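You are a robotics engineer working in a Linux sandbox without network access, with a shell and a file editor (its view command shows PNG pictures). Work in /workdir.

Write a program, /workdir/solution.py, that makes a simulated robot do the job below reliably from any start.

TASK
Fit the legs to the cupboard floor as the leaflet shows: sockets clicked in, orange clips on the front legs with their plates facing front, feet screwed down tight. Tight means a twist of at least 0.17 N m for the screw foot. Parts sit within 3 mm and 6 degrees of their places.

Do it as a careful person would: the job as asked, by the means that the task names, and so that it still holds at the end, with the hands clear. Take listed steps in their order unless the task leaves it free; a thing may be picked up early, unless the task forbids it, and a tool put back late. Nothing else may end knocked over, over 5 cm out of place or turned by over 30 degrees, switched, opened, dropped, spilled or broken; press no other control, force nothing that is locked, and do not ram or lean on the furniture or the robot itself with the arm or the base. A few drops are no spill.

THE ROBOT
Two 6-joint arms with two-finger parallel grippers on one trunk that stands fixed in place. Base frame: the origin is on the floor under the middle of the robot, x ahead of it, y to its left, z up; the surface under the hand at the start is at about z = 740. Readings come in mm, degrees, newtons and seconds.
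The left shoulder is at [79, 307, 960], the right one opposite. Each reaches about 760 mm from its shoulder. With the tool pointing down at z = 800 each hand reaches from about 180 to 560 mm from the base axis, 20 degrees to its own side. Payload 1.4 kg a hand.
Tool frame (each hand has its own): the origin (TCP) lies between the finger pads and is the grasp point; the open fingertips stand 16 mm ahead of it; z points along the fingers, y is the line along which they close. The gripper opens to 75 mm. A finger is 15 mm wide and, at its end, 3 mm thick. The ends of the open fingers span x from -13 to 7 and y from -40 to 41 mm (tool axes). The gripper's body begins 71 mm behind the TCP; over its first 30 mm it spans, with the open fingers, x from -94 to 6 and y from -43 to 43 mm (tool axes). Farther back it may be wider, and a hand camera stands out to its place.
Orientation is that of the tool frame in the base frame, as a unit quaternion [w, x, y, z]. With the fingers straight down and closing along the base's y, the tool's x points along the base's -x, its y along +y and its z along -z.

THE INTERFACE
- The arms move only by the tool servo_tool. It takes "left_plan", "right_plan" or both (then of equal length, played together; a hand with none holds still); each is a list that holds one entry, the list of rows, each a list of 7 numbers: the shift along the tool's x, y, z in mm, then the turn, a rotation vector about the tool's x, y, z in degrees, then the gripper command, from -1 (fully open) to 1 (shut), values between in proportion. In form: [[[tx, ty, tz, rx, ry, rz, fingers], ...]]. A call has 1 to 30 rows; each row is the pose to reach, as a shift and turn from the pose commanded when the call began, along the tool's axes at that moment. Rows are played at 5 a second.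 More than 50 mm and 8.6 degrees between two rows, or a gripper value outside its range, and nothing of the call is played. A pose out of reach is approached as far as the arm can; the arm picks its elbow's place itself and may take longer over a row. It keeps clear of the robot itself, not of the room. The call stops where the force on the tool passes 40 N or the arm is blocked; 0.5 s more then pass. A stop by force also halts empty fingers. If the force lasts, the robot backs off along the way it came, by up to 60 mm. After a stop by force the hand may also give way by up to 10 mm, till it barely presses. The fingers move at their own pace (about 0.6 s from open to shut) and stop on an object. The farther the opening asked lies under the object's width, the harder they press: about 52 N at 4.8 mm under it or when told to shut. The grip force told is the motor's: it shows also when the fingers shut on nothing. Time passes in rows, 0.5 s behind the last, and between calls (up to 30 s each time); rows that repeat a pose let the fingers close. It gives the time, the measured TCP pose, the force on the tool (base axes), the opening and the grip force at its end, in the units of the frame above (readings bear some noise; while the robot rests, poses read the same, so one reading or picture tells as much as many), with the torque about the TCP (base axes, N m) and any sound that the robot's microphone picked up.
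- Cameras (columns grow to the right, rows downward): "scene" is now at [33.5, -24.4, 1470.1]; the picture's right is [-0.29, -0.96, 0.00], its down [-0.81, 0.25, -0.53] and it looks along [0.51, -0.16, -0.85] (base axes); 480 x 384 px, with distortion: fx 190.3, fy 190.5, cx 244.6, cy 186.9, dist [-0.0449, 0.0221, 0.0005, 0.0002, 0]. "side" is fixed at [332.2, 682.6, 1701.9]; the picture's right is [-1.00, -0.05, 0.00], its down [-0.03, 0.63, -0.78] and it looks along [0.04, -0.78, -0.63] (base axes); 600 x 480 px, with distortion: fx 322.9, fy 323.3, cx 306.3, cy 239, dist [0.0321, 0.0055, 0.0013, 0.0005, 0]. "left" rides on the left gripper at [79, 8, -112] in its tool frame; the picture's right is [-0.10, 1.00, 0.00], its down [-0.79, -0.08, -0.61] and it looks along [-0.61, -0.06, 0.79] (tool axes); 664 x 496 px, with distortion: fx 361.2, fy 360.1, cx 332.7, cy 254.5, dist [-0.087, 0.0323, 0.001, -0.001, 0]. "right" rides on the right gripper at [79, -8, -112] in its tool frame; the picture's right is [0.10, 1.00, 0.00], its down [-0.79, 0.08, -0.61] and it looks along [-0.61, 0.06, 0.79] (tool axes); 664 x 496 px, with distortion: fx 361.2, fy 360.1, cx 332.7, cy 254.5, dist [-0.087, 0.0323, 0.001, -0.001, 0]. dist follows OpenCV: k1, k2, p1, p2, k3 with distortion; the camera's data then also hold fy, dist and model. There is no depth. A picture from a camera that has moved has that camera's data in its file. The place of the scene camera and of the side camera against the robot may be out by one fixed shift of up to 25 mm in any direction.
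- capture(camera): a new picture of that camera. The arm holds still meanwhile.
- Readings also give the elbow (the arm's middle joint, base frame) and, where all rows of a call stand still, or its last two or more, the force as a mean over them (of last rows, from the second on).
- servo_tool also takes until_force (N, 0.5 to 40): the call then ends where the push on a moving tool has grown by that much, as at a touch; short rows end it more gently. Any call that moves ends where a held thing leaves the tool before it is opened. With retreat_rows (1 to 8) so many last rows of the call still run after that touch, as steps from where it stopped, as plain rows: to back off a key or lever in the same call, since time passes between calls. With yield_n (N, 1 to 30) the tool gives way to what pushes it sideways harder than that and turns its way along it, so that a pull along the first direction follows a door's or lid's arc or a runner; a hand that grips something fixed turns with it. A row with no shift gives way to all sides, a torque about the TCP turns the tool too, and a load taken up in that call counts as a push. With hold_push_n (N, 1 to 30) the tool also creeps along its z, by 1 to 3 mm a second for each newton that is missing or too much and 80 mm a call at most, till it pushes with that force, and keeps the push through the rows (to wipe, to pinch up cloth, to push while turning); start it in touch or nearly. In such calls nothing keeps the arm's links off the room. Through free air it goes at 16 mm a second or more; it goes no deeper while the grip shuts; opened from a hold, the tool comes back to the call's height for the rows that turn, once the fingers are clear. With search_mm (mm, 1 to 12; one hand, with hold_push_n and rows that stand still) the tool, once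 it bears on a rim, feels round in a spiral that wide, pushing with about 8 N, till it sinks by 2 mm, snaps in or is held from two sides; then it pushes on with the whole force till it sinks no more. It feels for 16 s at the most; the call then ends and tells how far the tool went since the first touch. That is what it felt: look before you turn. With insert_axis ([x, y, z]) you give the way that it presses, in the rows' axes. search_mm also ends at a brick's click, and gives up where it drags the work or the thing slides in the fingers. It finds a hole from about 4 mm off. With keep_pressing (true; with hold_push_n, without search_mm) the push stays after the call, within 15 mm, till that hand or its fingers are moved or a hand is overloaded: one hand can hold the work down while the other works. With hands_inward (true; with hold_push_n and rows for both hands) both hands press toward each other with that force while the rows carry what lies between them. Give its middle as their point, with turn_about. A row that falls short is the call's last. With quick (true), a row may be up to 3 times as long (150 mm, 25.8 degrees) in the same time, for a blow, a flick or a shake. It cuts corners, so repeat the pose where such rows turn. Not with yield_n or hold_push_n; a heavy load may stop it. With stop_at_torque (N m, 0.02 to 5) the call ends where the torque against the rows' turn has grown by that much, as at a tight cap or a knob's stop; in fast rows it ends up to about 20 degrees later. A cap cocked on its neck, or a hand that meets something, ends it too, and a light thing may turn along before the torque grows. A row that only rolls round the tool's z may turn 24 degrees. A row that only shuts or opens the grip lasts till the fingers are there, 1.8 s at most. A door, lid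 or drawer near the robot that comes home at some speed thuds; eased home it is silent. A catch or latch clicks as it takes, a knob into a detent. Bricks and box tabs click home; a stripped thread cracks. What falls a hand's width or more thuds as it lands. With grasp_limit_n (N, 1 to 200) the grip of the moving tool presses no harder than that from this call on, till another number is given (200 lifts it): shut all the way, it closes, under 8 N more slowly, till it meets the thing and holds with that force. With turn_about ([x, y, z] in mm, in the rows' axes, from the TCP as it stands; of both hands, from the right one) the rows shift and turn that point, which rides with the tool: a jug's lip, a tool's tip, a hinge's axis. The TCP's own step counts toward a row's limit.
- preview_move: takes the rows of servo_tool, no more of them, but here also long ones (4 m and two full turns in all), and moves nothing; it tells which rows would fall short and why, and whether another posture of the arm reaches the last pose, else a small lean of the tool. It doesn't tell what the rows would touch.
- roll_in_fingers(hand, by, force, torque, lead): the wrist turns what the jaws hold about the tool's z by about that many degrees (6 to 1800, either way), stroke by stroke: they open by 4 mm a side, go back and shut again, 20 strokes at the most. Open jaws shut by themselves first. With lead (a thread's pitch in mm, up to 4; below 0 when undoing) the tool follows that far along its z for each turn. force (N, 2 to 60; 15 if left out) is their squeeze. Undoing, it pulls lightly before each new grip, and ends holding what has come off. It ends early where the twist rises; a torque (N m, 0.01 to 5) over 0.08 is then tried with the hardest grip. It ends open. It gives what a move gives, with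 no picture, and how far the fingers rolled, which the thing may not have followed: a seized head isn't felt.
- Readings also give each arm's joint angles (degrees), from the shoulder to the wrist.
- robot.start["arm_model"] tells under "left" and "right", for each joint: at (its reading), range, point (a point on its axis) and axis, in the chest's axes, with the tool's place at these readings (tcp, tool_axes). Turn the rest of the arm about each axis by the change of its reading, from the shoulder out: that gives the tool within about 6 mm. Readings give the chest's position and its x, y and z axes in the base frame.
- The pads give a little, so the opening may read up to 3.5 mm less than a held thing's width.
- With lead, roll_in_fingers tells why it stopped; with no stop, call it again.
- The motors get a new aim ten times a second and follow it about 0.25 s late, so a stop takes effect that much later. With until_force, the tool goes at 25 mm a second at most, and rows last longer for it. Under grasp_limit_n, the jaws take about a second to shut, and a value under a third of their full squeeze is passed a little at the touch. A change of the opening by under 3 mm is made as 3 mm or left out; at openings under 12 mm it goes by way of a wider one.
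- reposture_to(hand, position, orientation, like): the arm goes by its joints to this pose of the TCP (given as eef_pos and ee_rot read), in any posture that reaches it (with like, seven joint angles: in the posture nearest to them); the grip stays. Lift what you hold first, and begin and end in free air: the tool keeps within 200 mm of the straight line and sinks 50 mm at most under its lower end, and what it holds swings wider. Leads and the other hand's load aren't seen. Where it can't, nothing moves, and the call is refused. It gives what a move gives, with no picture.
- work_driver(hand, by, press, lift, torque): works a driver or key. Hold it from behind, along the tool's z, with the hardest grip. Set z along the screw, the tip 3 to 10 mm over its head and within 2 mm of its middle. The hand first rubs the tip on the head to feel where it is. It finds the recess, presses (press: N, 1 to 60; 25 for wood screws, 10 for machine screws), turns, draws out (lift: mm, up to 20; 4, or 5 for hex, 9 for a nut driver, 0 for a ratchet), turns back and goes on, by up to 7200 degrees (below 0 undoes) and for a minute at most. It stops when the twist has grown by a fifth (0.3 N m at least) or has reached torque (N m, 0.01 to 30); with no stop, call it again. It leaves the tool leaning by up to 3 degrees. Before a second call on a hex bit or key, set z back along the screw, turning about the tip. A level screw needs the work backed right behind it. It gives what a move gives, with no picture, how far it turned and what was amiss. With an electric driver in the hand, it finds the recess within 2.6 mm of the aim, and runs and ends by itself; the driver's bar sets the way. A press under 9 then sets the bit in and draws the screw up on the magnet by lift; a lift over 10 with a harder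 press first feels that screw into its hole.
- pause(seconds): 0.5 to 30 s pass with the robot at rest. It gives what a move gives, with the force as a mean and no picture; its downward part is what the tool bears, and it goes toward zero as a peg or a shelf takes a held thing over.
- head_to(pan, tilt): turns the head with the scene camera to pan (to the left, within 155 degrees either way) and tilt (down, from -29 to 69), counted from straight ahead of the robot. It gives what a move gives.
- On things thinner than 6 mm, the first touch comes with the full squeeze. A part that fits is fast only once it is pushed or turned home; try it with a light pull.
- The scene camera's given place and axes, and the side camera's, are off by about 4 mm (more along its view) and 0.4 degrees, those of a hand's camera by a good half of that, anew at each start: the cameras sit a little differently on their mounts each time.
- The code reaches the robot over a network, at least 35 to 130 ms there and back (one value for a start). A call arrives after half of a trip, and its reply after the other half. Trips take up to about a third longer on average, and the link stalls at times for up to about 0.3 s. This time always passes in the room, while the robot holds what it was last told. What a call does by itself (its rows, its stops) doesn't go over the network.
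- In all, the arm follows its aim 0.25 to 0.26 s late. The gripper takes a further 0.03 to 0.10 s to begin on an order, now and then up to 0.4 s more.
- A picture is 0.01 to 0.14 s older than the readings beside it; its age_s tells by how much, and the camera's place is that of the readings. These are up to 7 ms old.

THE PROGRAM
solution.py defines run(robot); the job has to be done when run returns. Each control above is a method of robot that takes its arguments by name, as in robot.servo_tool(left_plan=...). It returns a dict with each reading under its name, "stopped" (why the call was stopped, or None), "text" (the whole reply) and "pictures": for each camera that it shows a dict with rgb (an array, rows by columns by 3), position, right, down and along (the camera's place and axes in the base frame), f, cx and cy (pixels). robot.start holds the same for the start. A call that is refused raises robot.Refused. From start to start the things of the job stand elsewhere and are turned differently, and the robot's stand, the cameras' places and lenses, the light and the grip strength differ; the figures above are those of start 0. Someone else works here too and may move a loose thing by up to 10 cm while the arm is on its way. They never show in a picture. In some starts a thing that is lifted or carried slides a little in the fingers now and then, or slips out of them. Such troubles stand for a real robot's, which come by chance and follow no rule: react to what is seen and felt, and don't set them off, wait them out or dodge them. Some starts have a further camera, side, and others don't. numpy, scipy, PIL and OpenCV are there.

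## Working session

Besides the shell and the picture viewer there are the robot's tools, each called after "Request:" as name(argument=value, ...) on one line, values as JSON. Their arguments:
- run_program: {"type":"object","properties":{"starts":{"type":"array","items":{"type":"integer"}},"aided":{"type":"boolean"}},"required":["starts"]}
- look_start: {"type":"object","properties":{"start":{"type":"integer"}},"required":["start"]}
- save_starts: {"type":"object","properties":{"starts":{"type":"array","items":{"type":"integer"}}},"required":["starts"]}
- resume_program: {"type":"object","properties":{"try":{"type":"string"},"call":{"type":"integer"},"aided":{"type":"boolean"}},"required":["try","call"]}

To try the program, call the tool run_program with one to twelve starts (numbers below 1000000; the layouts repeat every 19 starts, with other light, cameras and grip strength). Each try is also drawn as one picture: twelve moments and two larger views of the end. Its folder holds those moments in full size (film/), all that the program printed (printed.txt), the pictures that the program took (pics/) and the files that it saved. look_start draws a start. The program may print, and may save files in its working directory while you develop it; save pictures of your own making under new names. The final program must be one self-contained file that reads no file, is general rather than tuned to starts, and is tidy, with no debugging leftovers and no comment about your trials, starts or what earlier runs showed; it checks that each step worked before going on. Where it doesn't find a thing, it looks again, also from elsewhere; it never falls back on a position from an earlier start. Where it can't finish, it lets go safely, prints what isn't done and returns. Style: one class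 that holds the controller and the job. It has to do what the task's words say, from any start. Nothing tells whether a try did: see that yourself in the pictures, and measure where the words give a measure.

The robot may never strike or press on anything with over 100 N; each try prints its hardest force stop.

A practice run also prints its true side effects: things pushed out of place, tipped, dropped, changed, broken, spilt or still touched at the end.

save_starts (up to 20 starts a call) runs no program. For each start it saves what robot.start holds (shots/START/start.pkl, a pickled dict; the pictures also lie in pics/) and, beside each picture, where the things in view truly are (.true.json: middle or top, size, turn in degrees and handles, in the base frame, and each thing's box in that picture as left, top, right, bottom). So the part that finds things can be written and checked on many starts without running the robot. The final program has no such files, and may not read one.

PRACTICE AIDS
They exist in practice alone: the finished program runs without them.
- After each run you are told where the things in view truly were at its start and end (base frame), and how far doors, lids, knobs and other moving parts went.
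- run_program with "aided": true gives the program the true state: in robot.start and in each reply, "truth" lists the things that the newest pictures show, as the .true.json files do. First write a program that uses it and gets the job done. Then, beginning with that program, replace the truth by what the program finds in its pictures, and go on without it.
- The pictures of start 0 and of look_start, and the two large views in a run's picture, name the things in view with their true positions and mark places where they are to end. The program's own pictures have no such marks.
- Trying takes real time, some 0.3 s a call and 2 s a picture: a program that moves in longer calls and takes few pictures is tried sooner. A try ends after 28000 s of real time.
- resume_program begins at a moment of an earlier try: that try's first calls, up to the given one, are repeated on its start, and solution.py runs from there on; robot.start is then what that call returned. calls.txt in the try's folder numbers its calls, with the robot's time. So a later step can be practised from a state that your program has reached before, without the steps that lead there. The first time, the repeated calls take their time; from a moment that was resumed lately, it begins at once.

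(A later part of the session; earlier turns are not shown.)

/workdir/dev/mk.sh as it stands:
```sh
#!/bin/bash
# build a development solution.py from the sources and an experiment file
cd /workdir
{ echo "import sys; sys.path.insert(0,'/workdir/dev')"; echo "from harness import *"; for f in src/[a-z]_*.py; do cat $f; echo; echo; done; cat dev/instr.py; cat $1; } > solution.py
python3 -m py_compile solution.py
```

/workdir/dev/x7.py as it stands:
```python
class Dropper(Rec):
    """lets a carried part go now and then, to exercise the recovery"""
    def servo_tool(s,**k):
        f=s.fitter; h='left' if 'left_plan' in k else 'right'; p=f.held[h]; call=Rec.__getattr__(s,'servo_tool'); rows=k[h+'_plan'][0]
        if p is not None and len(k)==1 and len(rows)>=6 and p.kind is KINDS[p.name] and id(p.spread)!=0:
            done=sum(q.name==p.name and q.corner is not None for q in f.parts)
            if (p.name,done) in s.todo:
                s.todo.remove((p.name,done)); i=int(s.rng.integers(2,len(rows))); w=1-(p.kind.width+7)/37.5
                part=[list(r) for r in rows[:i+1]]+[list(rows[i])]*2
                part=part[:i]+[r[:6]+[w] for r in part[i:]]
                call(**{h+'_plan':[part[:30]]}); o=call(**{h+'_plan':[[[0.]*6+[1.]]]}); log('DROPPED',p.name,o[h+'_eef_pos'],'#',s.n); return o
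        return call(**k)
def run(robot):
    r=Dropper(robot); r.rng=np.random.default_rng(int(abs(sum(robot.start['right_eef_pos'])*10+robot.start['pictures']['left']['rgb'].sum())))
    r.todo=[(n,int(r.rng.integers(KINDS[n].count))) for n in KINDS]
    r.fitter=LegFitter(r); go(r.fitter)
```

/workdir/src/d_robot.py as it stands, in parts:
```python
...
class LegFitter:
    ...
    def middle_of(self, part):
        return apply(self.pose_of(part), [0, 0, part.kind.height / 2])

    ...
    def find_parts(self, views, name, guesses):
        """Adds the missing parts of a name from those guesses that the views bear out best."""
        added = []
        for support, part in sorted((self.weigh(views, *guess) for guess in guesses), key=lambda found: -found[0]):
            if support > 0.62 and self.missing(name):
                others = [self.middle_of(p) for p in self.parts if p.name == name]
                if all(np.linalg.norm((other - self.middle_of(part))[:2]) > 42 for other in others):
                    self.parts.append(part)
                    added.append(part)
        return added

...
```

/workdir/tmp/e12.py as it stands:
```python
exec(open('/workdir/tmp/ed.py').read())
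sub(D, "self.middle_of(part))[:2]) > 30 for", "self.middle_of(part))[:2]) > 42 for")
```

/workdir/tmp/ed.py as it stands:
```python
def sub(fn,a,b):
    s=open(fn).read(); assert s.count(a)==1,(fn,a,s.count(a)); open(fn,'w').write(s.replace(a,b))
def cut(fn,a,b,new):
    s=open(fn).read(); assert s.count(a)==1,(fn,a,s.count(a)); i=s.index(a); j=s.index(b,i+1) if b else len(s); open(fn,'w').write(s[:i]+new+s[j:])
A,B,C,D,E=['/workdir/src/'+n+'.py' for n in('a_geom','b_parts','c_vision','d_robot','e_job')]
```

Request:
run_program(starts=[99,107,97,98,100,102,104,106], aided=true)

```text
start 99: the program ran to its end; ended at 465 s after 281 calls; force stops 0; side effects: none; picture: runs/029_start99/film.png
truly, at the start (base frame, mm): cupboard floor middle [346.0, 35.0, 749.0], turned -90.0 degrees; cabinet leg middle [227.0, -155.0, 786.0], turned -74.0 degrees; cabinet leg middle [292.0, -184.0, 786.0], turned -89.0 degrees; cabinet leg middle [407.0, -154.0, 786.0], turned -75.0 degrees; cabinet leg middle [480.0, -190.0, 786.0], turned -9.0 degrees; plinth clip middle [279.0, -252.0, 748.0], turned -51.0 degrees; plinth clip middle [394.0, -245.0, 748.0], turned -136.0 degrees; leg socket middle [208.0, 260.0, 757.0], turned -102.0 degrees; screw foot middle [181.0, 341.0, 756.0], turned 106.0 degrees; leg socket middle [294.0, 257.0, 757.0], turned -78.0 degrees; screw foot middle [350.0, 386.0, 756.0], turned 51.0 degrees; leg socket middle [382.0, 298.0, 757.0], turned -101.0 degrees; screw foot middle [563.0, 321.0, 756.0], turned 3.0 degrees; leg socket middle [491.0, 238.0, 757.0], turned 24.0 degrees; screw foot middle [467.0, 439.0, 756.0], turned -134.0 degrees; cupboard legs leaflet middle [677.0, -53.0, 873.0], turned -85.0 degrees
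truly, at the end (base frame, mm): cupboard floor middle [346.0, 35.0, 749.0], turned -90.0 degrees; cabinet leg middle [227.0, -155.0, 786.0], turned -74.0 degrees; cabinet leg middle [292.0, -184.0, 786.0], turned -89.0 degrees; cabinet leg middle [407.0, -154.0, 786.0], turned -75.0 degrees; cabinet leg middle [480.0, -190.0, 786.0], turned -9.0 degrees; plinth clip middle [279.0, -252.0, 748.0], turned -51.0 degrees; plinth clip middle [394.0, -245.0, 748.0], turned -136.0 degrees; leg socket middle [270.0, 140.0, 765.0], turned -90.0 degrees; screw foot middle [181.0, 341.0, 756.0], turned 106.0 degrees; leg socket middle [430.0, 140.0, 766.0], turned -90.0 degrees; screw foot middle [350.0, 386.0, 756.0], turned 51.0 degrees; leg socket middle [270.0, -70.0, 766.0], turned 0.0 degrees; screw foot middle [563.0, 321.0, 756.0], turned 3.0 degrees; leg socket middle [430.0, -70.0, 765.0], turned 0.0 degrees; screw foot middle [467.0, 439.0, 756.0], turned -134.0 degrees; star knob middle [286.0, 540.0, 832.0], turned -90.0 degrees

start 107: the program ran to its end; ended at 472 s after 289 calls; force stops 0; side effects: none; picture: runs/029_start107/film.png
truly, at the start (base frame, mm): cupboard floor middle [445.0, -69.0, 749.0], turned -90.0 degrees; cabinet leg middle [237.0, -252.0, 786.0], turned -89.0 degrees; cabinet leg middle [378.0, -274.0, 786.0], turned -94.0 degrees; cabinet leg middle [439.0, -266.0, 786.0], turned -91.0 degrees; cabinet leg middle [530.0, -264.0, 786.0], turned -69.0 degrees; plinth clip middle [277.0, -327.0, 748.0], turned -31.0 degrees; plinth clip middle [532.0, -347.0, 748.0], turned -142.0 degrees; leg socket middle [263.0, 10.0, 757.0], turned -110.0 degrees; screw foot middle [321.0, 235.0, 756.0], turned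 143.0 degrees; leg socket middle [246.0, 95.0, 757.0], turned -91.0 degrees; screw foot middle [422.0, 270.0, 756.0], turned -13.0 degrees; leg socket middle [422.0, 177.0, 757.0], turned 172.0 degrees; screw foot middle [641.0, 234.0, 756.0], turned -27.0 degrees; leg socket middle [534.0, 135.0, 757.0], turned -95.0 degrees; screw foot middle [552.0, 208.0, 756.0], turned 99.0 degrees; star knob middle [336.0, 440.0, 832.0], turned -90.0 degrees
truly, at the end (base frame, mm): cupboard floor middle [445.0, -70.0, 749.0], turned -90.0 degrees; cabinet leg middle [237.0, -252.0, 786.0], turned -89.0 degrees; cabinet leg middle [378.0, -274.0, 786.0], turned -94.0 degrees; cabinet leg middle [439.0, -266.0, 786.0], turned -91.0 degrees; cabinet leg middle [530.0, -264.0, 786.0], turned -69.0 degrees; plinth clip middle [277.0, -327.0, 748.0], turned -31.0 degrees; plinth clip middle [532.0, -347.0, 748.0], turned -142.0 degrees; leg socket middle [530.0, -175.0, 766.0], turned -180.0 degrees; screw foot middle [321.0, 235.0, 756.0], turned 143.0 degrees; leg socket middle [370.0, -175.0, 766.0], turned 0.0 degrees; screw foot middle [422.0, 270.0, 756.0], turned -13.0 degrees; leg socket middle [369.0, 34.0, 766.0], turned -180.0 degrees; screw foot middle [641.0, 234.0, 756.0], turned -27.0 degrees; leg socket middle [529.0, 35.0, 766.0], turned -180.0 degrees; screw foot middle [552.0, 215.0, 756.0], turned 95.0 degrees; star knob middle [336.0, 440.0, 832.0], turned -90.0 degrees

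start 97: the program ran to its end; ended at 481 s after 289 calls; force stops 0; side effects: none; picture: runs/029_start97/film.png
truly, at the start (base frame, mm): cupboard floor middle [327.0, -108.0, 749.0], turned -86.0 degrees; cabinet leg middle [204.0, -326.0, 786.0], turned -94.0 degrees; cabinet leg middle [337.0, -324.0, 786.0], turned -78.0 degrees; cabinet leg middle [405.0, -312.0, 786.0], turned 31.0 degrees; cabinet leg middle [514.0, -268.0, 786.0], turned -52.0 degrees; plinth clip middle [241.0, -412.0, 748.0], turned -72.0 degrees; plinth clip middle [419.0, -399.0, 748.0], turned -140.0 degrees; leg socket middle [214.0, 133.0, 757.0], turned -88.0 degrees; screw foot middle [210.0, 216.0, 756.0], turned 87.0 degrees; leg socket middle [309.0, 101.0, 757.0], turned -106.0 degrees; screw foot middle [333.0, 216.0, 756.0], turned -79.0 degrees; leg socket middle [384.0, 125.0, 757.0], turned -91.0 degrees; screw foot middle [606.0, 156.0, 756.0], turned 102.0 degrees; leg socket middle [494.0, 135.0, 757.0], turned -56.0 degrees; screw foot middle [436.0, 277.0, 756.0], turned 55.0 degrees; star knob middle [286.0, 390.0, 832.0], turned -90.0 degrees
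truly, at the end (base frame, mm): cupboard floor middle [327.0, -108.0, 749.0], turned -86.0 degrees; cabinet leg middle [204.0, -326.0, 786.0], turned -94.0 degrees; cabinet leg middle [337.0, -324.0, 786.0], turned -78.0 degrees; cabinet leg middle [405.0, -312.0, 786.0], turned 31.0 degrees; cabinet leg middle [514.0, -268.0, 786.0], turned -52.0 degrees; plinth clip middle [241.0, -412.0, 748.0], turned -72.0 degrees; plinth clip middle [419.0, -399.0, 748.0], turned -140.0 degrees; leg socket middle [244.0, -8.0, 766.0], turned -176.0 degrees; screw foot middle [210.0, 216.0, 756.0], turned 87.0 degrees; leg socket middle [419.0, -207.0, 766.0], turned -176.0 degrees; screw foot middle [333.0, 216.0, 756.0], turned -79.0 degrees; leg socket middle [404.0, 3.0, 766.0], turned -86.0 degrees; screw foot middle [606.0, 156.0, 756.0], turned 102.0 degrees; leg socket middle [259.0, -218.0, 766.0], turned -86.0 degrees; screw foot middle [436.0, 277.0, 756.0], turned 55.0 degrees; star knob middle [286.0, 390.0, 832.0], turned -90.0 degrees

start 98: the program ran to its end; ended at 395 s after 250 calls; force stops 0; side effects: none; picture: runs/029_start98/film.png
truly, at the start (base frame, mm): cupboard floor middle [356.0, -118.0, 749.0], turned -88.0 degrees; cabinet leg middle [278.0, -317.0, 786.0], turned -101.0 degrees; cabinet leg middle [356.0, -321.0, 786.0], turned -92.0 degrees; cabinet leg middle [439.0, -315.0, 786.0], turned -87.0 degrees; cabinet leg middle [525.0, -363.0, 786.0], turned -49.0 degrees; plinth clip middle [281.0, -388.0, 748.0], turned -82.0 degrees; plinth clip middle [378.0, -391.0, 748.0], turned -147.0 degrees; leg socket middle [252.0, 112.0, 757.0], turned -97.0 degrees; screw foot middle [351.0, 196.0, 756.0],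 turned -6.0 degrees; leg socket middle [364.0, 97.0, 757.0], turned 176.0 degrees; screw foot middle [264.0, 209.0, 756.0], turned 8.0 degrees; leg socket middle [441.0, 94.0, 757.0], turned -83.0 degrees; screw foot middle [680.0, 139.0, 756.0], turned 111.0 degrees; leg socket middle [518.0, 128.0, 757.0], turned -80.0 degrees; screw foot middle [522.0, 211.0, 756.0], turned 112.0 degrees; star knob middle [336.0, 390.0, 832.0], turned -90.0 degrees
truly, at the end (base frame, mm): cupboard floor middle [357.0, -119.0, 749.0], turned -88.0 degrees; cabinet leg middle [278.0, -317.0, 786.0], turned -101.0 degrees; cabinet leg middle [356.0, -321.0, 786.0], turned -92.0 degrees; cabinet leg middle [439.0, -315.0, 786.0], turned -87.0 degrees; cabinet leg middle [525.0, -363.0, 786.0], turned -49.0 degrees; plinth clip middle [281.0, -388.0, 748.0], turned -82.0 degrees; plinth clip middle [378.0, -391.0, 748.0], turned -147.0 degrees; leg socket middle [278.0, -16.0, 766.0], turned -88.0 degrees; screw foot middle [350.0, 200.0, 756.0], turned -8.0 degrees; leg socket middle [445.0, -220.0, 766.0], turned -178.0 degrees; screw foot middle [264.0, 209.0, 756.0], turned 8.0 degrees; leg socket middle [438.0, -11.0, 766.0], turned -88.0 degrees; screw foot middle [680.0, 139.0, 756.0], turned 111.0 degrees; leg socket middle [285.0, -226.0, 766.0], turned -88.0 degrees; screw foot middle [522.0, 211.0, 756.0], turned 112.0 degrees; star knob middle [336.0, 390.0, 832.0], turned -90.0 degrees

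start 100: the program ran to its end; ended at 492 s after 305 calls; force stops 0; side effects: none; picture: runs/029_start100/film.png
truly, at the start (base frame, mm): cupboard floor middle [345.0, -15.0, 749.0], turned -90.0 degrees; cabinet leg middle [202.0, -270.0, 786.0], turned -68.0 degrees; cabinet leg middle [269.0, -206.0, 786.0], turned -83.0 degrees; cabinet leg middle [396.0, -211.0, 786.0], turned -80.0 degrees; cabinet leg middle [497.0, -207.0, 786.0], turned -45.0 degrees; plinth clip middle [299.0, -294.0, 748.0], turned -80.0 degrees; plinth clip middle [489.0, -302.0, 748.0], turned -122.0 degrees; leg socket middle [221.0, 217.0, 757.0], turned -166.0 degrees; screw foot middle [201.0, 301.0, 756.0], turned 140.0 degrees; leg socket middle [311.0, 233.0, 757.0], turned -92.0 degrees; screw foot middle [458.0, 382.0, 756.0], turned -25.0 degrees; leg socket middle [387.0, 214.0, 757.0], turned -110.0 degrees; screw foot middle [360.0, 317.0, 756.0], turned 136.0 degrees; leg socket middle [473.0, 245.0, 757.0], turned -79.0 degrees; screw foot middle [621.0, 296.0, 756.0], turned -51.0 degrees; cupboard legs leaflet middle [639.0, -70.0, 873.0], turned -89.0 degrees
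truly, at the end (base frame, mm): cupboard floor middle [346.0, -15.0, 749.0], turned -90.0 degrees; cabinet leg middle [202.0, -270.0, 786.0], turned -68.0 degrees; cabinet leg middle [269.0, -206.0, 786.0], turned -83.0 degrees; cabinet leg middle [396.0, -211.0, 786.0], turned -80.0 degrees; cabinet leg middle [497.0, -207.0, 786.0], turned -45.0 degrees; plinth clip middle [299.0, -294.0, 748.0], turned -80.0 degrees; plinth clip middle [489.0, -302.0, 748.0], turned -122.0 degrees; leg socket middle [270.0, 90.0, 766.0], turned 90.0 degrees; screw foot middle [201.0, 301.0, 756.0], turned 140.0 degrees; leg socket middle [430.0, 90.0, 766.0], turned 180.0 degrees; screw foot middle [458.0, 382.0, 756.0], turned -25.0 degrees; leg socket middle [270.0, -120.0, 766.0], turned 180.0 degrees; screw foot middle [360.0, 317.0, 756.0], turned 136.0 degrees; leg socket middle [430.0, -120.0, 766.0], turned -90.0 degrees; screw foot middle [621.0, 296.0, 756.0], turned -51.0 degrees; star knob middle [286.0, 490.0, 832.0], turned -90.0 degrees

start 102: the program ran to its end; ended at 532 s after 308 calls; force stops 0; side effects: none; picture: runs/029_start102/film.png
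truly, at the start (base frame, mm): cupboard floor middle [327.0, 40.0, 749.0], turned -87.0 degrees; cabinet leg middle [217.0, -215.0, 786.0], turned -82.0 degrees; cabinet leg middle [318.0, -158.0, 786.0], turned -110.0 degrees; cabinet leg middle [379.0, -154.0, 786.0], turned -69.0 degrees; cabinet leg middle [460.0, -200.0, 786.0], turned -58.0 degrees; plinth clip middle [302.0, -254.0, 748.0], turned -90.0 degrees; plinth clip middle [373.0, -258.0, 748.0], turned -109.0 degrees; leg socket middle [203.0, 259.0, 757.0], turned -117.0 degrees; screw foot middle [463.0, 431.0, 756.0], turned 132.0 degrees; leg socket middle [305.0, 254.0, 757.0], turned -76.0 degrees; screw foot middle [249.0, 349.0, 756.0], turned -175.0 degrees; leg socket middle [393.0, 278.0, 757.0], turned -95.0 degrees; screw foot middle [366.0, 379.0, 756.0], turned -53.0 degrees; leg socket middle [470.0, 264.0, 757.0], turned -108.0 degrees; screw foot middle [630.0, 310.0, 756.0], turned -39.0 degrees; star knob middle [286.0, 540.0, 832.0], turned -90.0 degrees
truly, at the end (base frame, mm): cupboard floor middle [328.0, 40.0, 749.0], turned -87.0 degrees; cabinet leg middle [217.0, -215.0, 786.0], turned -82.0 degrees; cabinet leg middle [318.0, -158.0, 786.0], turned -110.0 degrees; cabinet leg middle [379.0, -154.0, 786.0], turned -69.0 degrees; cabinet leg middle [460.0, -200.0, 786.0], turned -58.0 degrees; plinth clip middle [302.0, -254.0, 748.0], turned -90.0 degrees; plinth clip middle [373.0, -258.0, 748.0], turned -109.0 degrees; leg socket middle [248.0, 142.0, 766.0], turned -178.0 degrees; screw foot middle [463.0, 431.0, 756.0], turned 132.0 degrees; leg socket middle [407.0, 149.0, 766.0], turned 3.0 degrees; screw foot middle [244.0, 356.0, 756.0], turned -179.0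 degrees; leg socket middle [257.0, -68.0, 766.0], turned 3.0 degrees; screw foot middle [366.0, 379.0, 756.0], turned -53.0 degrees; leg socket middle [417.0, -61.0, 766.0], turned -87.0 degrees; screw foot middle [630.0, 310.0, 756.0], turned -39.0 degrees; star knob middle [286.0, 540.0, 832.0], turned -90.0 degrees

start 104: the program ran to its end; ended at 1282 s after 647 calls; force stops 0; side effects: none; picture: runs/029_start104/film.png
truly, at the start (base frame, mm): cupboard floor middle [440.0, -52.0, 749.0], turned -88.0 degrees; cabinet leg middle [282.0, -288.0, 786.0], turned -97.0 degrees; cabinet leg middle [345.0, -269.0, 786.0], turned -60.0 degrees; cabinet leg middle [482.0, -268.0, 786.0], turned -90.0 degrees; cabinet leg middle [539.0, -267.0, 786.0], turned -108.0 degrees; plinth clip middle [361.0, -357.0, 748.0], turned -86.0 degrees; plinth clip middle [453.0, -364.0, 748.0], turned -129.0 degrees; leg socket middle [305.0, 166.0, 757.0], turned -91.0 degrees; screw foot middle [315.0, 232.0, 756.0], turned -90.0 degrees; leg socket middle [403.0, 145.0, 757.0], turned -86.0 degrees; screw foot middle [426.0, 245.0, 756.0], turned -110.0 degrees; leg socket middle [489.0, 168.0, 757.0], turned -95.0 degrees; screw foot middle [338.0, 303.0, 756.0], turned 98.0 degrees; leg socket middle [579.0, 189.0, 757.0], turned -98.0 degrees; screw foot middle [666.0, 223.0, 756.0], turned -17.0 degrees; star knob middle [386.0, 440.0, 832.0], turned -90.0 degrees
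truly, at the end (base frame, mm): cupboard floor middle [441.0, -52.0, 749.0], turned -88.0 degrees; cabinet leg middle [282.0, -288.0, 786.0], turned -97.0 degrees; cabinet leg middle [345.0, -269.0, 786.0], turned -60.0 degrees; cabinet leg middle [482.0, -268.0, 786.0], turned -90.0 degrees; cabinet leg middle [539.0, -267.0, 786.0], turned -108.0 degrees; plinth clip middle [361.0, -357.0, 748.0], turned -86.0 degrees; plinth clip middle [453.0, -364.0, 748.0], turned -129.0 degrees; leg socket middle [24.0, 194.0, 69.0], turned -72.0 degrees; screw foot middle [315.0, 232.0, 756.0], turned -91.0 degrees; leg socket middle [362.0, 50.0, 766.0], turned 2.0 degrees; screw foot middle [426.0, 245.0, 756.0], turned -110.0 degrees; leg socket middle [523.0, 55.0, 766.0], turned -88.0 degrees; screw foot middle [338.0, 303.0, 756.0], turned 98.0 degrees; leg socket middle [528.0, -155.0, 766.0], turned -178.0 degrees; screw foot middle [666.0, 223.0, 756.0], turned -17.0 degrees; star knob middle [386.0, 440.0, 832.0], turned -90.0 degrees

start 106: the program ran to its end; ended at 422 s after 258 calls; force stops 0; side effects: none; picture: runs/029_start106/film.png
truly, at the start (base frame, mm): cupboard floor middle [453.0, 26.0, 749.0], turned 7.0 degrees; cabinet leg middle [274.0, -181.0, 786.0], turned -76.0 degrees; cabinet leg middle [379.0, -175.0, 786.0], turned -86.0 degrees; cabinet leg middle [481.0, -167.0, 786.0], turned -78.0 degrees; cabinet leg middle [588.0, -170.0, 786.0], turned -84.0 degrees; plinth clip middle [388.0, -246.0, 748.0], turned -96.0 degrees; plinth clip middle [548.0, -243.0, 748.0], turned -106.0 degrees; leg socket middle [277.0, 225.0, 757.0], turned -94.0 degrees; screw foot middle [328.0, 310.0, 756.0], turned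 -150.0 degrees; leg socket middle [411.0, 246.0, 757.0], turned -91.0 degrees; screw foot middle [605.0, 396.0, 756.0], turned -19.0 degrees; leg socket middle [497.0, 264.0, 757.0], turned -83.0 degrees; screw foot middle [526.0, 377.0, 756.0], turned -78.0 degrees; leg socket middle [574.0, 249.0, 757.0], turned -88.0 degrees; screw foot middle [672.0, 277.0, 756.0], turned -58.0 degrees; star knob middle [386.0, 540.0, 832.0], turned -90.0 degrees
truly, at the end (base frame, mm): cupboard floor middle [453.0, 26.0, 749.0], turned 8.0 degrees; cabinet leg middle [274.0, -181.0, 786.0], turned -76.0 degrees; cabinet leg middle [379.0, -175.0, 786.0], turned -86.0 degrees; cabinet leg middle [481.0, -167.0, 786.0], turned -78.0 degrees; cabinet leg middle [588.0, -170.0, 786.0], turned -84.0 degrees; plinth clip middle [388.0, -246.0, 748.0], turned -96.0 degrees; plinth clip middle [548.0, -243.0, 748.0], turned -106.0 degrees; leg socket middle [338.0, 96.0, 766.0], turned -82.0 degrees; screw foot middle [328.0, 310.0, 756.0], turned -150.0 degrees; leg socket middle [567.0, -35.0, 766.0], turned 97.0 degrees; screw foot middle [605.0, 396.0, 756.0], turned -19.0 degrees; leg socket middle [359.0, -62.0, 766.0], turned -172.0 degrees; screw foot middle [526.0, 377.0, 756.0], turned -78.0 degrees; leg socket middle [546.0, 124.0, 766.0], turned -172.0 degrees; screw foot middle [672.0, 277.0, 756.0], turned -58.0 degrees; star knob middle [386.0, 540.0, 832.0], turned -90.0 degrees
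```

```bash
cd /workdir && grep -E "SETBACK|DROPPED|RIGHTING|CRASH|END|SETDOWN|FOUND|PLAN" runs/029_start104/log.txt | cut -c1-170 | sed -n 5,40p; for s in 99 107 97 98 100 102 106; do echo == $s; grep -E "SETBACK|RIGHTING|CRASH|END" runs/029_start$s/log.txt | grep -v "slipped" | cut -c1-120; done
```

```text
PLAN socket [404.6 145.6] left -30.0 -20 -> 0 cost 1.0 4.1s
SETBACK a socket is not where it was # 59 p 24 95.7
FOUND socket [([375.0, 182.0], 95, 0)] 8.8s []
PLAN socket [375.4 182.2] left -30.0 -15 -> 0 cost 1.1 3.5s
DROPPED socket [365.6, 69.6, 888.8] # 78
SETBACK a socket slipped out of the fingers # 78 p 29 131.7
FOUND socket [([380.0, 169.0], 66, 180)] 13.7s [([379.0, 168.0, 757.0], 180)]
FOUND socket [([380.0, 169.0], 66, 180)] 16.0s [([379.0, 168.0, 757.0], 180)]
PLAN socket [490.3 169.2] left -30.0 -25 -> 2 cost 1.3 2.2s
PLAN socket [579.7 189. ] left 7.5 -30 -> 1 cost 2.1 1.4s
DROPPED socket [483.5, -35.0, 888.9] # 124
SETBACK a socket slipped out of the fingers # 124 p 40 222.8
FOUND socket [([501.0, -18.0], 39, 0)] 11.4s [([379.0, 168.0, 757.0], 180), ([522.0, 55.0, 766.0], 1)]
PLAN socket [500.8 -17.8] right 45.0 -25 -> 3 cost 1.5 1.3s
PLAN socket [306.3 166.9] left -135.0 -10 -> 0 cost 3.0 0.6s
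DROPPED socket [334.0, 131.9, 869.4] # 163
SETBACK a socket slipped out of the fingers # 163 p 50 295.8
FOUND socket [] 8.9s [([22.0, 200.0, 69.0], 105), ([384.0, 169.0, 757.0], 180), ([522.0, 55.0, 766.0], 1), ([528.0, -155.0, 766.0], 0)]
FOUND socket [] 9.5s [([22.0, 200.0, 69.0], 105), ([384.0, 169.0, 757.0], 180), ([522.0, 55.0, 766.0], 1), ([528.0, -155.0, 766.0], 0)]
FOUND socket [] 14.8s [([23.0, 200.0, 69.0], 105), ([384.0, 169.0, 757.0], 180), ([522.0, 55.0, 766.0], 1), ([528.0, -155.0, 766.0], 0)]
RIGHTING socket 180 left -114.3 25 sway 0 to 112 [434.5 -41.1 788.5] cost 3.0 1.8s
SETDOWN True [434.5 -41.1 788.5] # 241
FOUND socket [([437.0, -45.0], 45, 108)] 13.2s [([23.0, 199.0, 69.0], 105), ([448.0, -56.0, 782.0], 109), ([522.0, 55.0, 766.0], 1)]
FOUND socket [([438.0, -45.0], 45, 108)] 13.2s [([23.0, 199.0, 69.0], 105), ([448.0, -56.0, 782.0], 109), ([522.0, 55.0, 766.0], 1)]
FOUND socket [] 8.7s [([23.0, 199.0, 69.0], 105), ([448.0, -56.0, 782.0], 109), ([522.0, 55.0, 766.0], 1), ([528.0, -155.0, 766.0], 0)]
FOUND socket [] 13.8s [([23.0, 199.0, 69.0], 105), ([448.0, -56.0, 782.0], 109), ([522.0, 55.0, 766.0], 1), ([528.0, -155.0, 766.0], 0)]
RIGHTING socket 108 right -45.4 19 sway -1 to 30 [ 438.6 -102.6  768. ] cost 6.9 1.8s
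SETDOWN True [ 438.6 -102.6  768. ] # 323
FOUND socket [([439.0, -100.0], 0, 0)] 9.5s [([23.0, 198.0, 69.0], 105), ([522.0, 55.0, 766.0], 1)]
FOUND socket [([356.0, 287.0], -21, 160)] 8.0s [([23.0, 198.0, 69.0], 105), ([522.0, 55.0, 766.0], 1)]
FOUND socket [([653.0, 207.0], 162, 160)] 8.5s [([23.0, 198.0, 69.0], 105), ([522.0, 55.0, 766.0], 1)]
PLAN socket [438.9 -99.5] right 37.5 -20 -> 0 cost 1.1 0.6s
RIGHTING socket 160 left -20.6 -48 sway 22 to 105 [368.5 174.6 768.3] cost 13.3 1.1s
SETBACK a socket is not where it was # 381 p 115 741.0
FOUND socket [] 7.2s [([23.0, 197.0, 69.0], 105), ([362.0, 50.0, 766.0], 0), ([523.0, 55.0, 766.0], 1), ([528.0, -155.0, 766.0], 0)]
FOUND socket [([439.0, 268.0], -4, 108)] 9.1s [([23.0, 197.0, 69.0], 105), ([523.0, 55.0, 766.0], 1)]
== 99
RIGHTING socket 160 left 28.4 -41 sway 0 to 105 [284.4 256.3 768.3] cost 4.1 2.2s
RIGHTING socket 108 right 75.9 -45 sway 0 to 30 [344.2 -12.1 768. ] cost 4.2 2.2s
END 464.7 281 76 cpu 106
== 107
RIGHTING socket 160 left 76.3 20 sway -1 to 105 [438.1  -8.7 786.3] cost 4.3 2.2s
RIGHTING socket 108 right -52.2 20 sway 0 to 30 [ 442.  -120.6  768. ] cost 6.6 2.0s
END 472.3 289 76 cpu 115
== 97
RIGHTING socket 180 left 5.0 20 sway 0 to 112 [ 327.6 -141.3  788.5] cost 3.1 2.1s
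RIGHTING socket 108 right -59.9 25 sway 0 to 30 [ 333.5 -164.   768. ] cost 6.7 2.1s
END 481.1 289 76 cpu 108
== 98
END 395.1 250 63 cpu 78
== 100
SETBACK a socket is not where it was # 172 p 49 267.5
RIGHTING socket 160 left 13.8 30 sway 1 to 105 [338.6 -54.  786.3] cost 3.6 1.2s
RIGHTING socket 108 left -53.1 -55 sway 0 to 30 [280.  191.2 750. ] cost 4.1 2.1s
END 492.4 305 81 cpu 111
== 102
SETBACK a socket is not where it was # 147 p 45 246.5
RIGHTING socket 108 left 11.6 -46 sway 1 to 30 [324.6  84.4 768. ] cost 4.4 1.3s
RIGHTING socket 108 left -37.1 30 sway 0 to 30 [328.5  -3.3 768. ] cost 4.2 1.3s
END 532.1 308 82 cpu 126
== 106
SETBACK a socket is not where it was # 59 p 24 92.6
RIGHTING socket 12 left -60.0 -19 sway 0 to 0 [280. 200. 740.] cost 1.8 2.0s
END 421.8 258 74 cpu 107
```

```bash
cd /workdir && cat > tmp/e13.py <<'EOF'
exec(open('/workdir/tmp/ed.py').read())
sub(D, '''                others = [self.middle_of(p) for p in self.parts if p.name == name]
                if all(np.linalg.norm((other - self.middle_of(part))[:2]) > 42 for other in others):
''', '''                others = [(self.middle_of(p), 42 if p.name == name else 30) for p in self.parts
                          if p.name == name or part.kind.tilt]
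                if all(np.linalg.norm((other - self.middle_of(part))[:2]) > least for other, least in others):
''')
EOF
python3 tmp/e13.py && dev/mk.sh dev/x7.py
```

```text
(no output)
```

Request:
run_program(starts=[115,108,110,112,113,114], aided=true)

```text
start 115: the program ran to its end; ended at 1240 s after 787 calls; force stops 0; side effects: none; picture: runs/030_start115/film.png
truly, at the start (base frame, mm): cupboard floor middle [356.0, 87.0, 749.0], turned -13.0 degrees; cabinet leg middle [193.0, -142.0, 786.0], turned -55.0 degrees; cabinet leg middle [278.0, -112.0, 786.0], turned -102.0 degrees; cabinet leg middle [362.0, -107.0, 786.0], turned -84.0 degrees; cabinet leg middle [486.0, -165.0, 786.0], turned -70.0 degrees; plinth clip middle [278.0, -182.0, 748.0], turned -81.0 degrees; plinth clip middle [399.0, -176.0, 748.0], turned -146.0 degrees; leg socket middle [224.0, 316.0, 757.0], turned -90.0 degrees; screw foot middle [229.0, 395.0, 756.0], turned -164.0 degrees; leg socket middle [308.0, 291.0, 757.0], turned -97.0 degrees; screw foot middle [442.0, 402.0, 756.0], turned -98.0 degrees; leg socket middle [397.0, 288.0, 757.0], turned -90.0 degrees; screw foot middle [339.0, 394.0, 756.0], turned 139.0 degrees; leg socket middle [528.0, 309.0, 757.0], turned -89.0 degrees; screw foot middle [584.0, 397.0, 756.0], turned 105.0 degrees; star knob middle [286.0, 590.0, 832.0], turned -90.0 degrees
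truly, at the end (base frame, mm): cupboard floor middle [357.0, 87.0, 749.0], turned -13.0 degrees; cabinet leg middle [478.0, 147.0, 809.0], turned -13.0 degrees; cabinet leg middle [443.0, -9.0, 809.0], turned -104.0 degrees; cabinet leg middle [273.0, 193.0, 809.0], turned -14.0 degrees; plinth clip middle [236.0, 29.0, 807.0], turned -12.0 degrees; plinth clip middle [441.0, -17.0, 807.0], turned -11.0 degrees; leg socket middle [238.0, 37.0, 765.0], turned -103.0 degrees; screw foot middle [273.0, 193.0, 848.0], turned -103.0 degrees; leg socket middle [273.0, 193.0, 765.0], turned 167.0 degrees; screw foot middle [478.0, 147.0, 848.0], turned -134.0 degrees; leg socket middle [443.0, -9.0, 765.0], turned -103.0 degrees; screw foot middle [238.0, 37.0, 848.0], turned 114.0 degrees; leg socket middle [478.0, 147.0, 765.0], turned -103.0 degrees; screw foot middle [443.0, -9.0, 848.0], turned 40.0 degrees; star knob middle [286.0, 590.0, 832.0], turned -90.0 degrees; bridge bar middle [311.0, 590.0, 816.0], turned -90.0 degrees
Trying again: a socket slipped out of the fingers.
Trying again: a socket is not where it was.
Trying again: a leg slipped out of the fingers.
Trying again: a clip slipped out of the fingers.
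Trying again: a foot slipped out of the fingers.
All legs are fitted.

start 108: the program ran to its end; ended at 1394 s after 823 calls; force stops 0; side effects: none; picture: runs/030_start108/film.png
truly, at the start (base frame, mm): cupboard floor middle [429.0, -76.0, 749.0], turned -92.0 degrees; cabinet leg middle [230.0, -224.0, 786.0], turned -139.0 degrees; cabinet leg middle [235.0, -157.0, 786.0], turned -72.0 degrees; cabinet leg middle [356.0, -287.0, 786.0], turned -94.0 degrees; cabinet leg middle [527.0, -314.0, 786.0], turned -83.0 degrees; plinth clip middle [270.0, -315.0, 748.0], turned -56.0 degrees; plinth clip middle [422.0, -295.0, 748.0], turned -127.0 degrees; leg socket middle [244.0, 159.0, 757.0], turned -42.0 degrees; screw foot middle [252.0, 251.0, 756.0], turned -167.0 degrees; leg socket middle [350.0, 171.0, 757.0], turned -100.0 degrees; screw foot middle [362.0, 263.0, 756.0], turned -168.0 degrees; leg socket middle [443.0, 153.0, 757.0], turned -84.0 degrees; screw foot middle [550.0, 260.0, 756.0], turned -58.0 degrees; leg socket middle [528.0, 154.0, 757.0], turned -62.0 degrees; screw foot middle [442.0, 262.0, 756.0], turned 62.0 degrees; star knob middle [336.0, 440.0, 832.0], turned -90.0 degrees
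truly, at the end (base frame, mm): cupboard floor middle [429.0, -76.0, 749.0], turned -92.0 degrees; cabinet leg middle [350.0, -179.0, 809.0], turned -92.0 degrees; cabinet leg middle [357.0, 31.0, 809.0], turned -92.0 degrees; cabinet leg middle [437.0, -279.0, 756.0], turned 8.0 degrees; cabinet leg middle [510.0, -184.0, 809.0], turned -92.0 degrees; plinth clip middle [270.0, -315.0, 748.0], turned -56.0 degrees; plinth clip middle [412.0, -301.0, 748.0], turned -138.0 degrees; leg socket middle [350.0, -179.0, 765.0], turned 88.0 degrees; screw foot middle [287.0, 176.0, 756.0], turned -160.0 degrees; leg socket middle [510.0, -184.0, 766.0], turned 178.0 degrees; screw foot middle [362.0, 263.0, 756.0], turned -168.0 degrees; leg socket middle [357.0, 31.0, 765.0], turned -92.0 degrees; screw foot middle [550.0, 260.0, 756.0], turned -58.0 degrees; leg socket middle [517.0, 25.0, 766.0], turned -92.0 degrees; screw foot middle [442.0, 262.0, 756.0], turned 62.0 degrees; star knob middle [336.0, 440.0, 832.0], turned -90.0 degrees
Trying again: a socket slipped out of the fingers.
Trying again: a leg slipped out of the fingers.
Trying again: a leg can't be found.
Trying again: a leg can't be found.
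Trying again: a leg can't be found.
Trying again: a leg can't be found.
Trying again: a leg can't be found.
Trying again: a leg can't be found.
Trying again: a leg can't be found.
Trying again: a leg can't be found.
Trying again: a leg can't be found.
Not done: 1 x leg, 2 x clip, 4 x foot

start 110: the program ran to its end; ended at 1503 s after 950 calls; force stops 0; side effects: none; picture: runs/030_start110/film.png
truly, at the start (base frame, mm): cupboard floor middle [420.0, -8.0, 749.0], turned -89.0 degrees; cabinet leg middle [294.0, -225.0, 786.0], turned -106.0 degrees; cabinet leg middle [356.0, -213.0, 786.0], turned -117.0 degrees; cabinet leg middle [448.0, -223.0, 786.0], turned -72.0 degrees; cabinet leg middle [509.0, -196.0, 786.0], turned -94.0 degrees; plinth clip middle [346.0, -317.0, 748.0], turned -63.0 degrees; plinth clip middle [515.0, -291.0, 748.0], turned -119.0 degrees; leg socket middle [257.0, 215.0, 757.0], turned -69.0 degrees; screw foot middle [265.0, 321.0, 756.0], turned -16.0 degrees; leg socket middle [349.0, 208.0, 757.0], turned -97.0 degrees; screw foot middle [348.0, 294.0, 756.0], turned 147.0 degrees; leg socket middle [440.0, 223.0, 757.0], turned 114.0 degrees; screw foot middle [497.0, 309.0, 756.0], turned -77.0 degrees; leg socket middle [607.0, 189.0, 757.0], turned -47.0 degrees; screw foot middle [635.0, 307.0, 756.0], turned 165.0 degrees; star knob middle [336.0, 490.0, 832.0], turned -90.0 degrees
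truly, at the end (base frame, mm): cupboard floor middle [421.0, -8.0, 749.0], turned -89.0 degrees; cabinet leg middle [347.0, -115.0, 809.0], turned -180.0 degrees; cabinet leg middle [507.0, -111.0, 809.0], turned -90.0 degrees; cabinet leg middle [343.0, 95.0, 809.0], turned 0.0 degrees; cabinet leg middle [503.0, 99.0, 809.0], turned 0.0 degrees; plinth clip middle [340.0, -115.0, 807.0], turned -89.0 degrees; plinth clip middle [335.0, 95.0, 807.0], turned -91.0 degrees; leg socket middle [507.0, -111.0, 765.0], turned -89.0 degrees; screw foot middle [343.0, 95.0, 848.0], turned -146.0 degrees; leg socket middle [347.0, -115.0, 765.0], turned -179.0 degrees; screw foot middle [503.0, 99.0, 848.0], turned 119.0 degrees; leg socket middle [503.0, 99.0, 765.0], turned 91.0 degrees; screw foot middle [347.0, -115.0, 848.0], turned -134.0 degrees; leg socket middle [343.0, 95.0, 765.0], turned -89.0 degrees; screw foot middle [507.0, -111.0, 848.0], turned 117.0 degrees; star knob middle [336.0, 490.0, 832.0], turned -90.0 degrees
Trying again: the fingers missed a socket.
Trying again: a socket slipped out of the fingers.
Trying again: a leg slipped out of the fingers.
Trying again: a clip slipped out of the fingers.
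Trying again: a foot slipped out of the fingers.
Trying again: a foot is not where it was.
All legs are fitted.

start 112: the program ran to its end; ended at 1864 s after 1246 calls; force stops 0; side effects: none; picture: runs/030_start112/film.png
truly, at the start (base frame, mm): cupboard floor middle [319.0, -8.0, 749.0], turned -85.0 degrees; cabinet leg middle [233.0, -224.0, 786.0], turned -92.0 degrees; cabinet leg middle [297.0, -211.0, 786.0], turned -76.0 degrees; cabinet leg middle [406.0, -207.0, 786.0], turned -77.0 degrees; cabinet leg middle [502.0, -150.0, 786.0], turned -69.0 degrees; plinth clip middle [273.0, -319.0, 748.0], turned -67.0 degrees; plinth clip middle [388.0, -302.0, 748.0], turned -147.0 degrees; leg socket middle [215.0, 198.0, 757.0], turned -96.0 degrees; screw foot middle [244.0, 289.0, 756.0], turned 130.0 degrees; leg socket middle [313.0, 203.0, 757.0], turned -89.0 degrees; screw foot middle [379.0, 306.0, 756.0], turned 178.0 degrees; leg socket middle [386.0, 202.0, 757.0], turned -89.0 degrees; screw foot middle [584.0, 209.0, 756.0], turned -117.0 degrees; leg socket middle [468.0, 213.0, 757.0], turned -22.0 degrees; screw foot middle [593.0, 350.0, 756.0], turned -127.0 degrees; star knob middle [286.0, 490.0, 832.0], turned -90.0 degrees
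truly, at the end (base frame, mm): cupboard floor middle [319.0, -8.0, 749.0], turned -85.0 degrees; cabinet leg middle [252.0, -118.0, 809.0], turned 3.0 degrees; cabinet leg middle [395.0, 104.0, 809.0], turned -86.0 degrees; cabinet leg middle [412.0, -106.0, 809.0], turned -85.0 degrees; plinth clip middle [245.0, -119.0, 807.0], turned -86.0 degrees; plinth clip middle [228.0, 90.0, 807.0], turned -85.0 degrees; leg socket middle [236.0, 91.0, 765.0], turned -85.0 degrees; screw foot middle [235.0, 91.0, 848.0], turned 141.0 degrees; leg socket middle [395.0, 104.0, 765.0], turned -85.0 degrees; screw foot middle [395.0, 104.0, 848.0], turned 143.0 degrees; leg socket middle [252.0, -118.0, 765.0], turned -175.0 degrees; screw foot middle [252.0, -118.0, 848.0], turned -179.0 degrees; leg socket middle [412.0, -106.0, 766.0], turned -85.0 degrees; screw foot middle [476.0, -69.0, 765.0], turned 103.0 degrees; star knob middle [286.0, 490.0, 832.0], turned -90.0 degrees; bridge bar middle [311.0, 490.0, 816.0], turned -90.0 degrees
Trying again: a socket slipped out of the fingers.
Trying again: a socket slipped out of the fingers.
Trying again: a leg slipped out of the fingers.
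Trying again: a leg slipped out of the fingers.
Trying again: a clip slipped out of the fingers.
Trying again: a foot slipped out of the fingers.
Trying again: a foot can't be found.
Trying again: a foot can't be found.
Trying again: a foot can't be found.
Trying again: a foot can't be found.
Trying again: a foot can't be found.
Trying again: a foot can't be found.
Trying again: a foot can't be found.
Trying again: a foot can't be found.
Trying again: a foot can't be found.
Not done: 1 x foot

start 113: the program ran to its end; ended at 1798 s after 1223 calls; force stops 0; side effects: none; picture: runs/030_start113/film.png
truly, at the start (base frame, mm): cupboard floor middle [487.0, -20.0, 749.0], turned -88.0 degrees; cabinet leg middle [359.0, -214.0, 786.0], turned -85.0 degrees; cabinet leg middle [460.0, -218.0, 786.0], turned -91.0 degrees; cabinet leg middle [541.0, -221.0, 786.0], turned -78.0 degrees; cabinet leg middle [603.0, -216.0, 786.0], turned -50.0 degrees; plinth clip middle [348.0, -292.0, 748.0], turned -40.0 degrees; plinth clip middle [601.0, -296.0, 748.0], turned -123.0 degrees; leg socket middle [340.0, 224.0, 757.0], turned -108.0 degrees; screw foot middle [359.0, 312.0, 756.0], turned 20.0 degrees; leg socket middle [430.0, 199.0, 757.0], turned -91.0 degrees; screw foot middle [448.0, 272.0, 756.0], turned -93.0 degrees; leg socket middle [506.0, 197.0, 757.0], turned -90.0 degrees; screw foot middle [509.0, 345.0, 756.0], turned -97.0 degrees; leg socket middle [601.0, 184.0, 757.0], turned -177.0 degrees; screw foot middle [598.0, 289.0, 756.0], turned -67.0 degrees; star knob middle [436.0, 490.0, 832.0], turned -90.0 degrees
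truly, at the end (base frame, mm): cupboard floor middle [488.0, -19.0, 749.0], turned -89.0 degrees; cabinet leg middle [570.0, 88.0, 809.0], turned -89.0 degrees; cabinet leg middle [415.0, -126.0, 809.0], turned -90.0 degrees; cabinet leg middle [575.0, -122.0, 809.0], turned 2.0 degrees; cabinet leg middle [410.0, 84.0, 809.0], turned 0.0 degrees; plinth clip middle [407.0, -126.0, 807.0], turned -89.0 degrees; plinth clip middle [402.0, 83.0, 807.0], turned -87.0 degrees; leg socket middle [410.0, 84.0, 765.0], turned -89.0 degrees; screw foot middle [507.0, 345.0, 756.0], turned -97.0 degrees; leg socket middle [575.0, -122.0, 766.0], turned -89.0 degrees; screw foot middle [570.0, 88.0, 848.0], turned -118.0 degrees; leg socket middle [415.0, -126.0, 765.0], turned -89.0 degrees; screw foot middle [410.0, 84.0, 848.0], turned -90.0 degrees; leg socket middle [570.0, 88.0, 765.0], turned -179.0 degrees; screw foot middle [415.0, -126.0, 848.0], turned -122.0 degrees; star knob middle [436.0, 490.0, 832.0], turned -90.0 degrees
Trying again: a socket slipped out of the fingers.
Trying again: a leg slipped out of the fingers.
Trying again: a clip slipped out of the fingers.
Trying again: a foot slipped out of the fingers.
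Trying again: a foot can't be found.
Trying again: a foot can't be found.
Trying again: a foot can't be found.
Trying again: a foot can't be found.
Trying again: a foot can't be found.
Trying again: a foot can't be found.
Trying again: a foot can't be found.
Trying again: a foot can't be found.
Trying again: a foot can't be found.
Not done: 1 x foot

start 114: the program ran to its end; ended at 1485 s after 917 calls; force stops 0; side effects: none; picture: runs/030_start114/film.png
truly, at the start (base frame, mm): cupboard floor middle [453.0, -126.0, 749.0], turned -9.0 degrees; cabinet leg middle [295.0, -362.0, 786.0], turned -77.0 degrees; cabinet leg middle [411.0, -320.0, 786.0], turned -78.0 degrees; cabinet leg middle [485.0, -320.0, 786.0], turned -76.0 degrees; cabinet leg middle [559.0, -349.0, 786.0], turned -68.0 degrees; plinth clip middle [363.0, -406.0, 748.0], turned -86.0 degrees; plinth clip middle [442.0, -418.0, 748.0], turned -133.0 degrees; leg socket middle [326.0, 128.0, 757.0], turned -91.0 degrees; screw foot middle [544.0, 156.0, 756.0], turned 21.0 degrees; leg socket middle [401.0, 74.0, 757.0], turned -102.0 degrees; screw foot middle [437.0, 151.0, 756.0], turned 74.0 degrees; leg socket middle [486.0, 73.0, 757.0], turned -76.0 degrees; screw foot middle [692.0, 97.0, 756.0], turned 54.0 degrees; leg socket middle [579.0, 76.0, 757.0], turned -97.0 degrees; screw foot middle [517.0, 264.0, 756.0], turned 35.0 degrees; star knob middle [386.0, 390.0, 832.0], turned -90.0 degrees
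truly, at the end (base frame, mm): cupboard floor middle [454.0, -125.0, 749.0], turned -9.0 degrees; cabinet leg middle [338.0, -183.0, 809.0], turned -11.0 degrees; cabinet leg middle [363.0, -25.0, 809.0], turned -11.0 degrees; cabinet leg middle [545.0, -217.0, 809.0], turned -101.0 degrees; cabinet leg middle [571.0, -59.0, 809.0], turned -100.0 degrees; plinth clip middle [544.0, -224.0, 807.0], turned -10.0 degrees; plinth clip middle [336.0, -190.0, 807.0], turned -10.0 degrees; leg socket middle [545.0, -217.0, 765.0], turned -99.0 degrees; screw foot middle [338.0, -183.0, 848.0], turned -22.0 degrees; leg socket middle [571.0, -59.0, 766.0], turned -99.0 degrees; screw foot middle [363.0, -25.0, 848.0], turned 51.0 degrees; leg socket middle [363.0, -25.0, 765.0], turned -99.0 degrees; screw foot middle [571.0, -59.0, 848.0], turned 37.0 degrees; leg socket middle [338.0, -183.0, 765.0], turned -99.0 degrees; screw foot middle [545.0, -217.0, 848.0], turned -48.0 degrees; star knob middle [386.0, 390.0, 832.0], turned -90.0 degrees
Trying again: a socket slipped out of the fingers.
Trying again: a leg slipped out of the fingers.
Trying again: a fallen leg can't be brought to a free place.
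Trying again: a leg is not where it was.
Trying again: a clip slipped out of the fingers.
Trying again: a foot slipped out of the fingers.
All legs are fitted.
```

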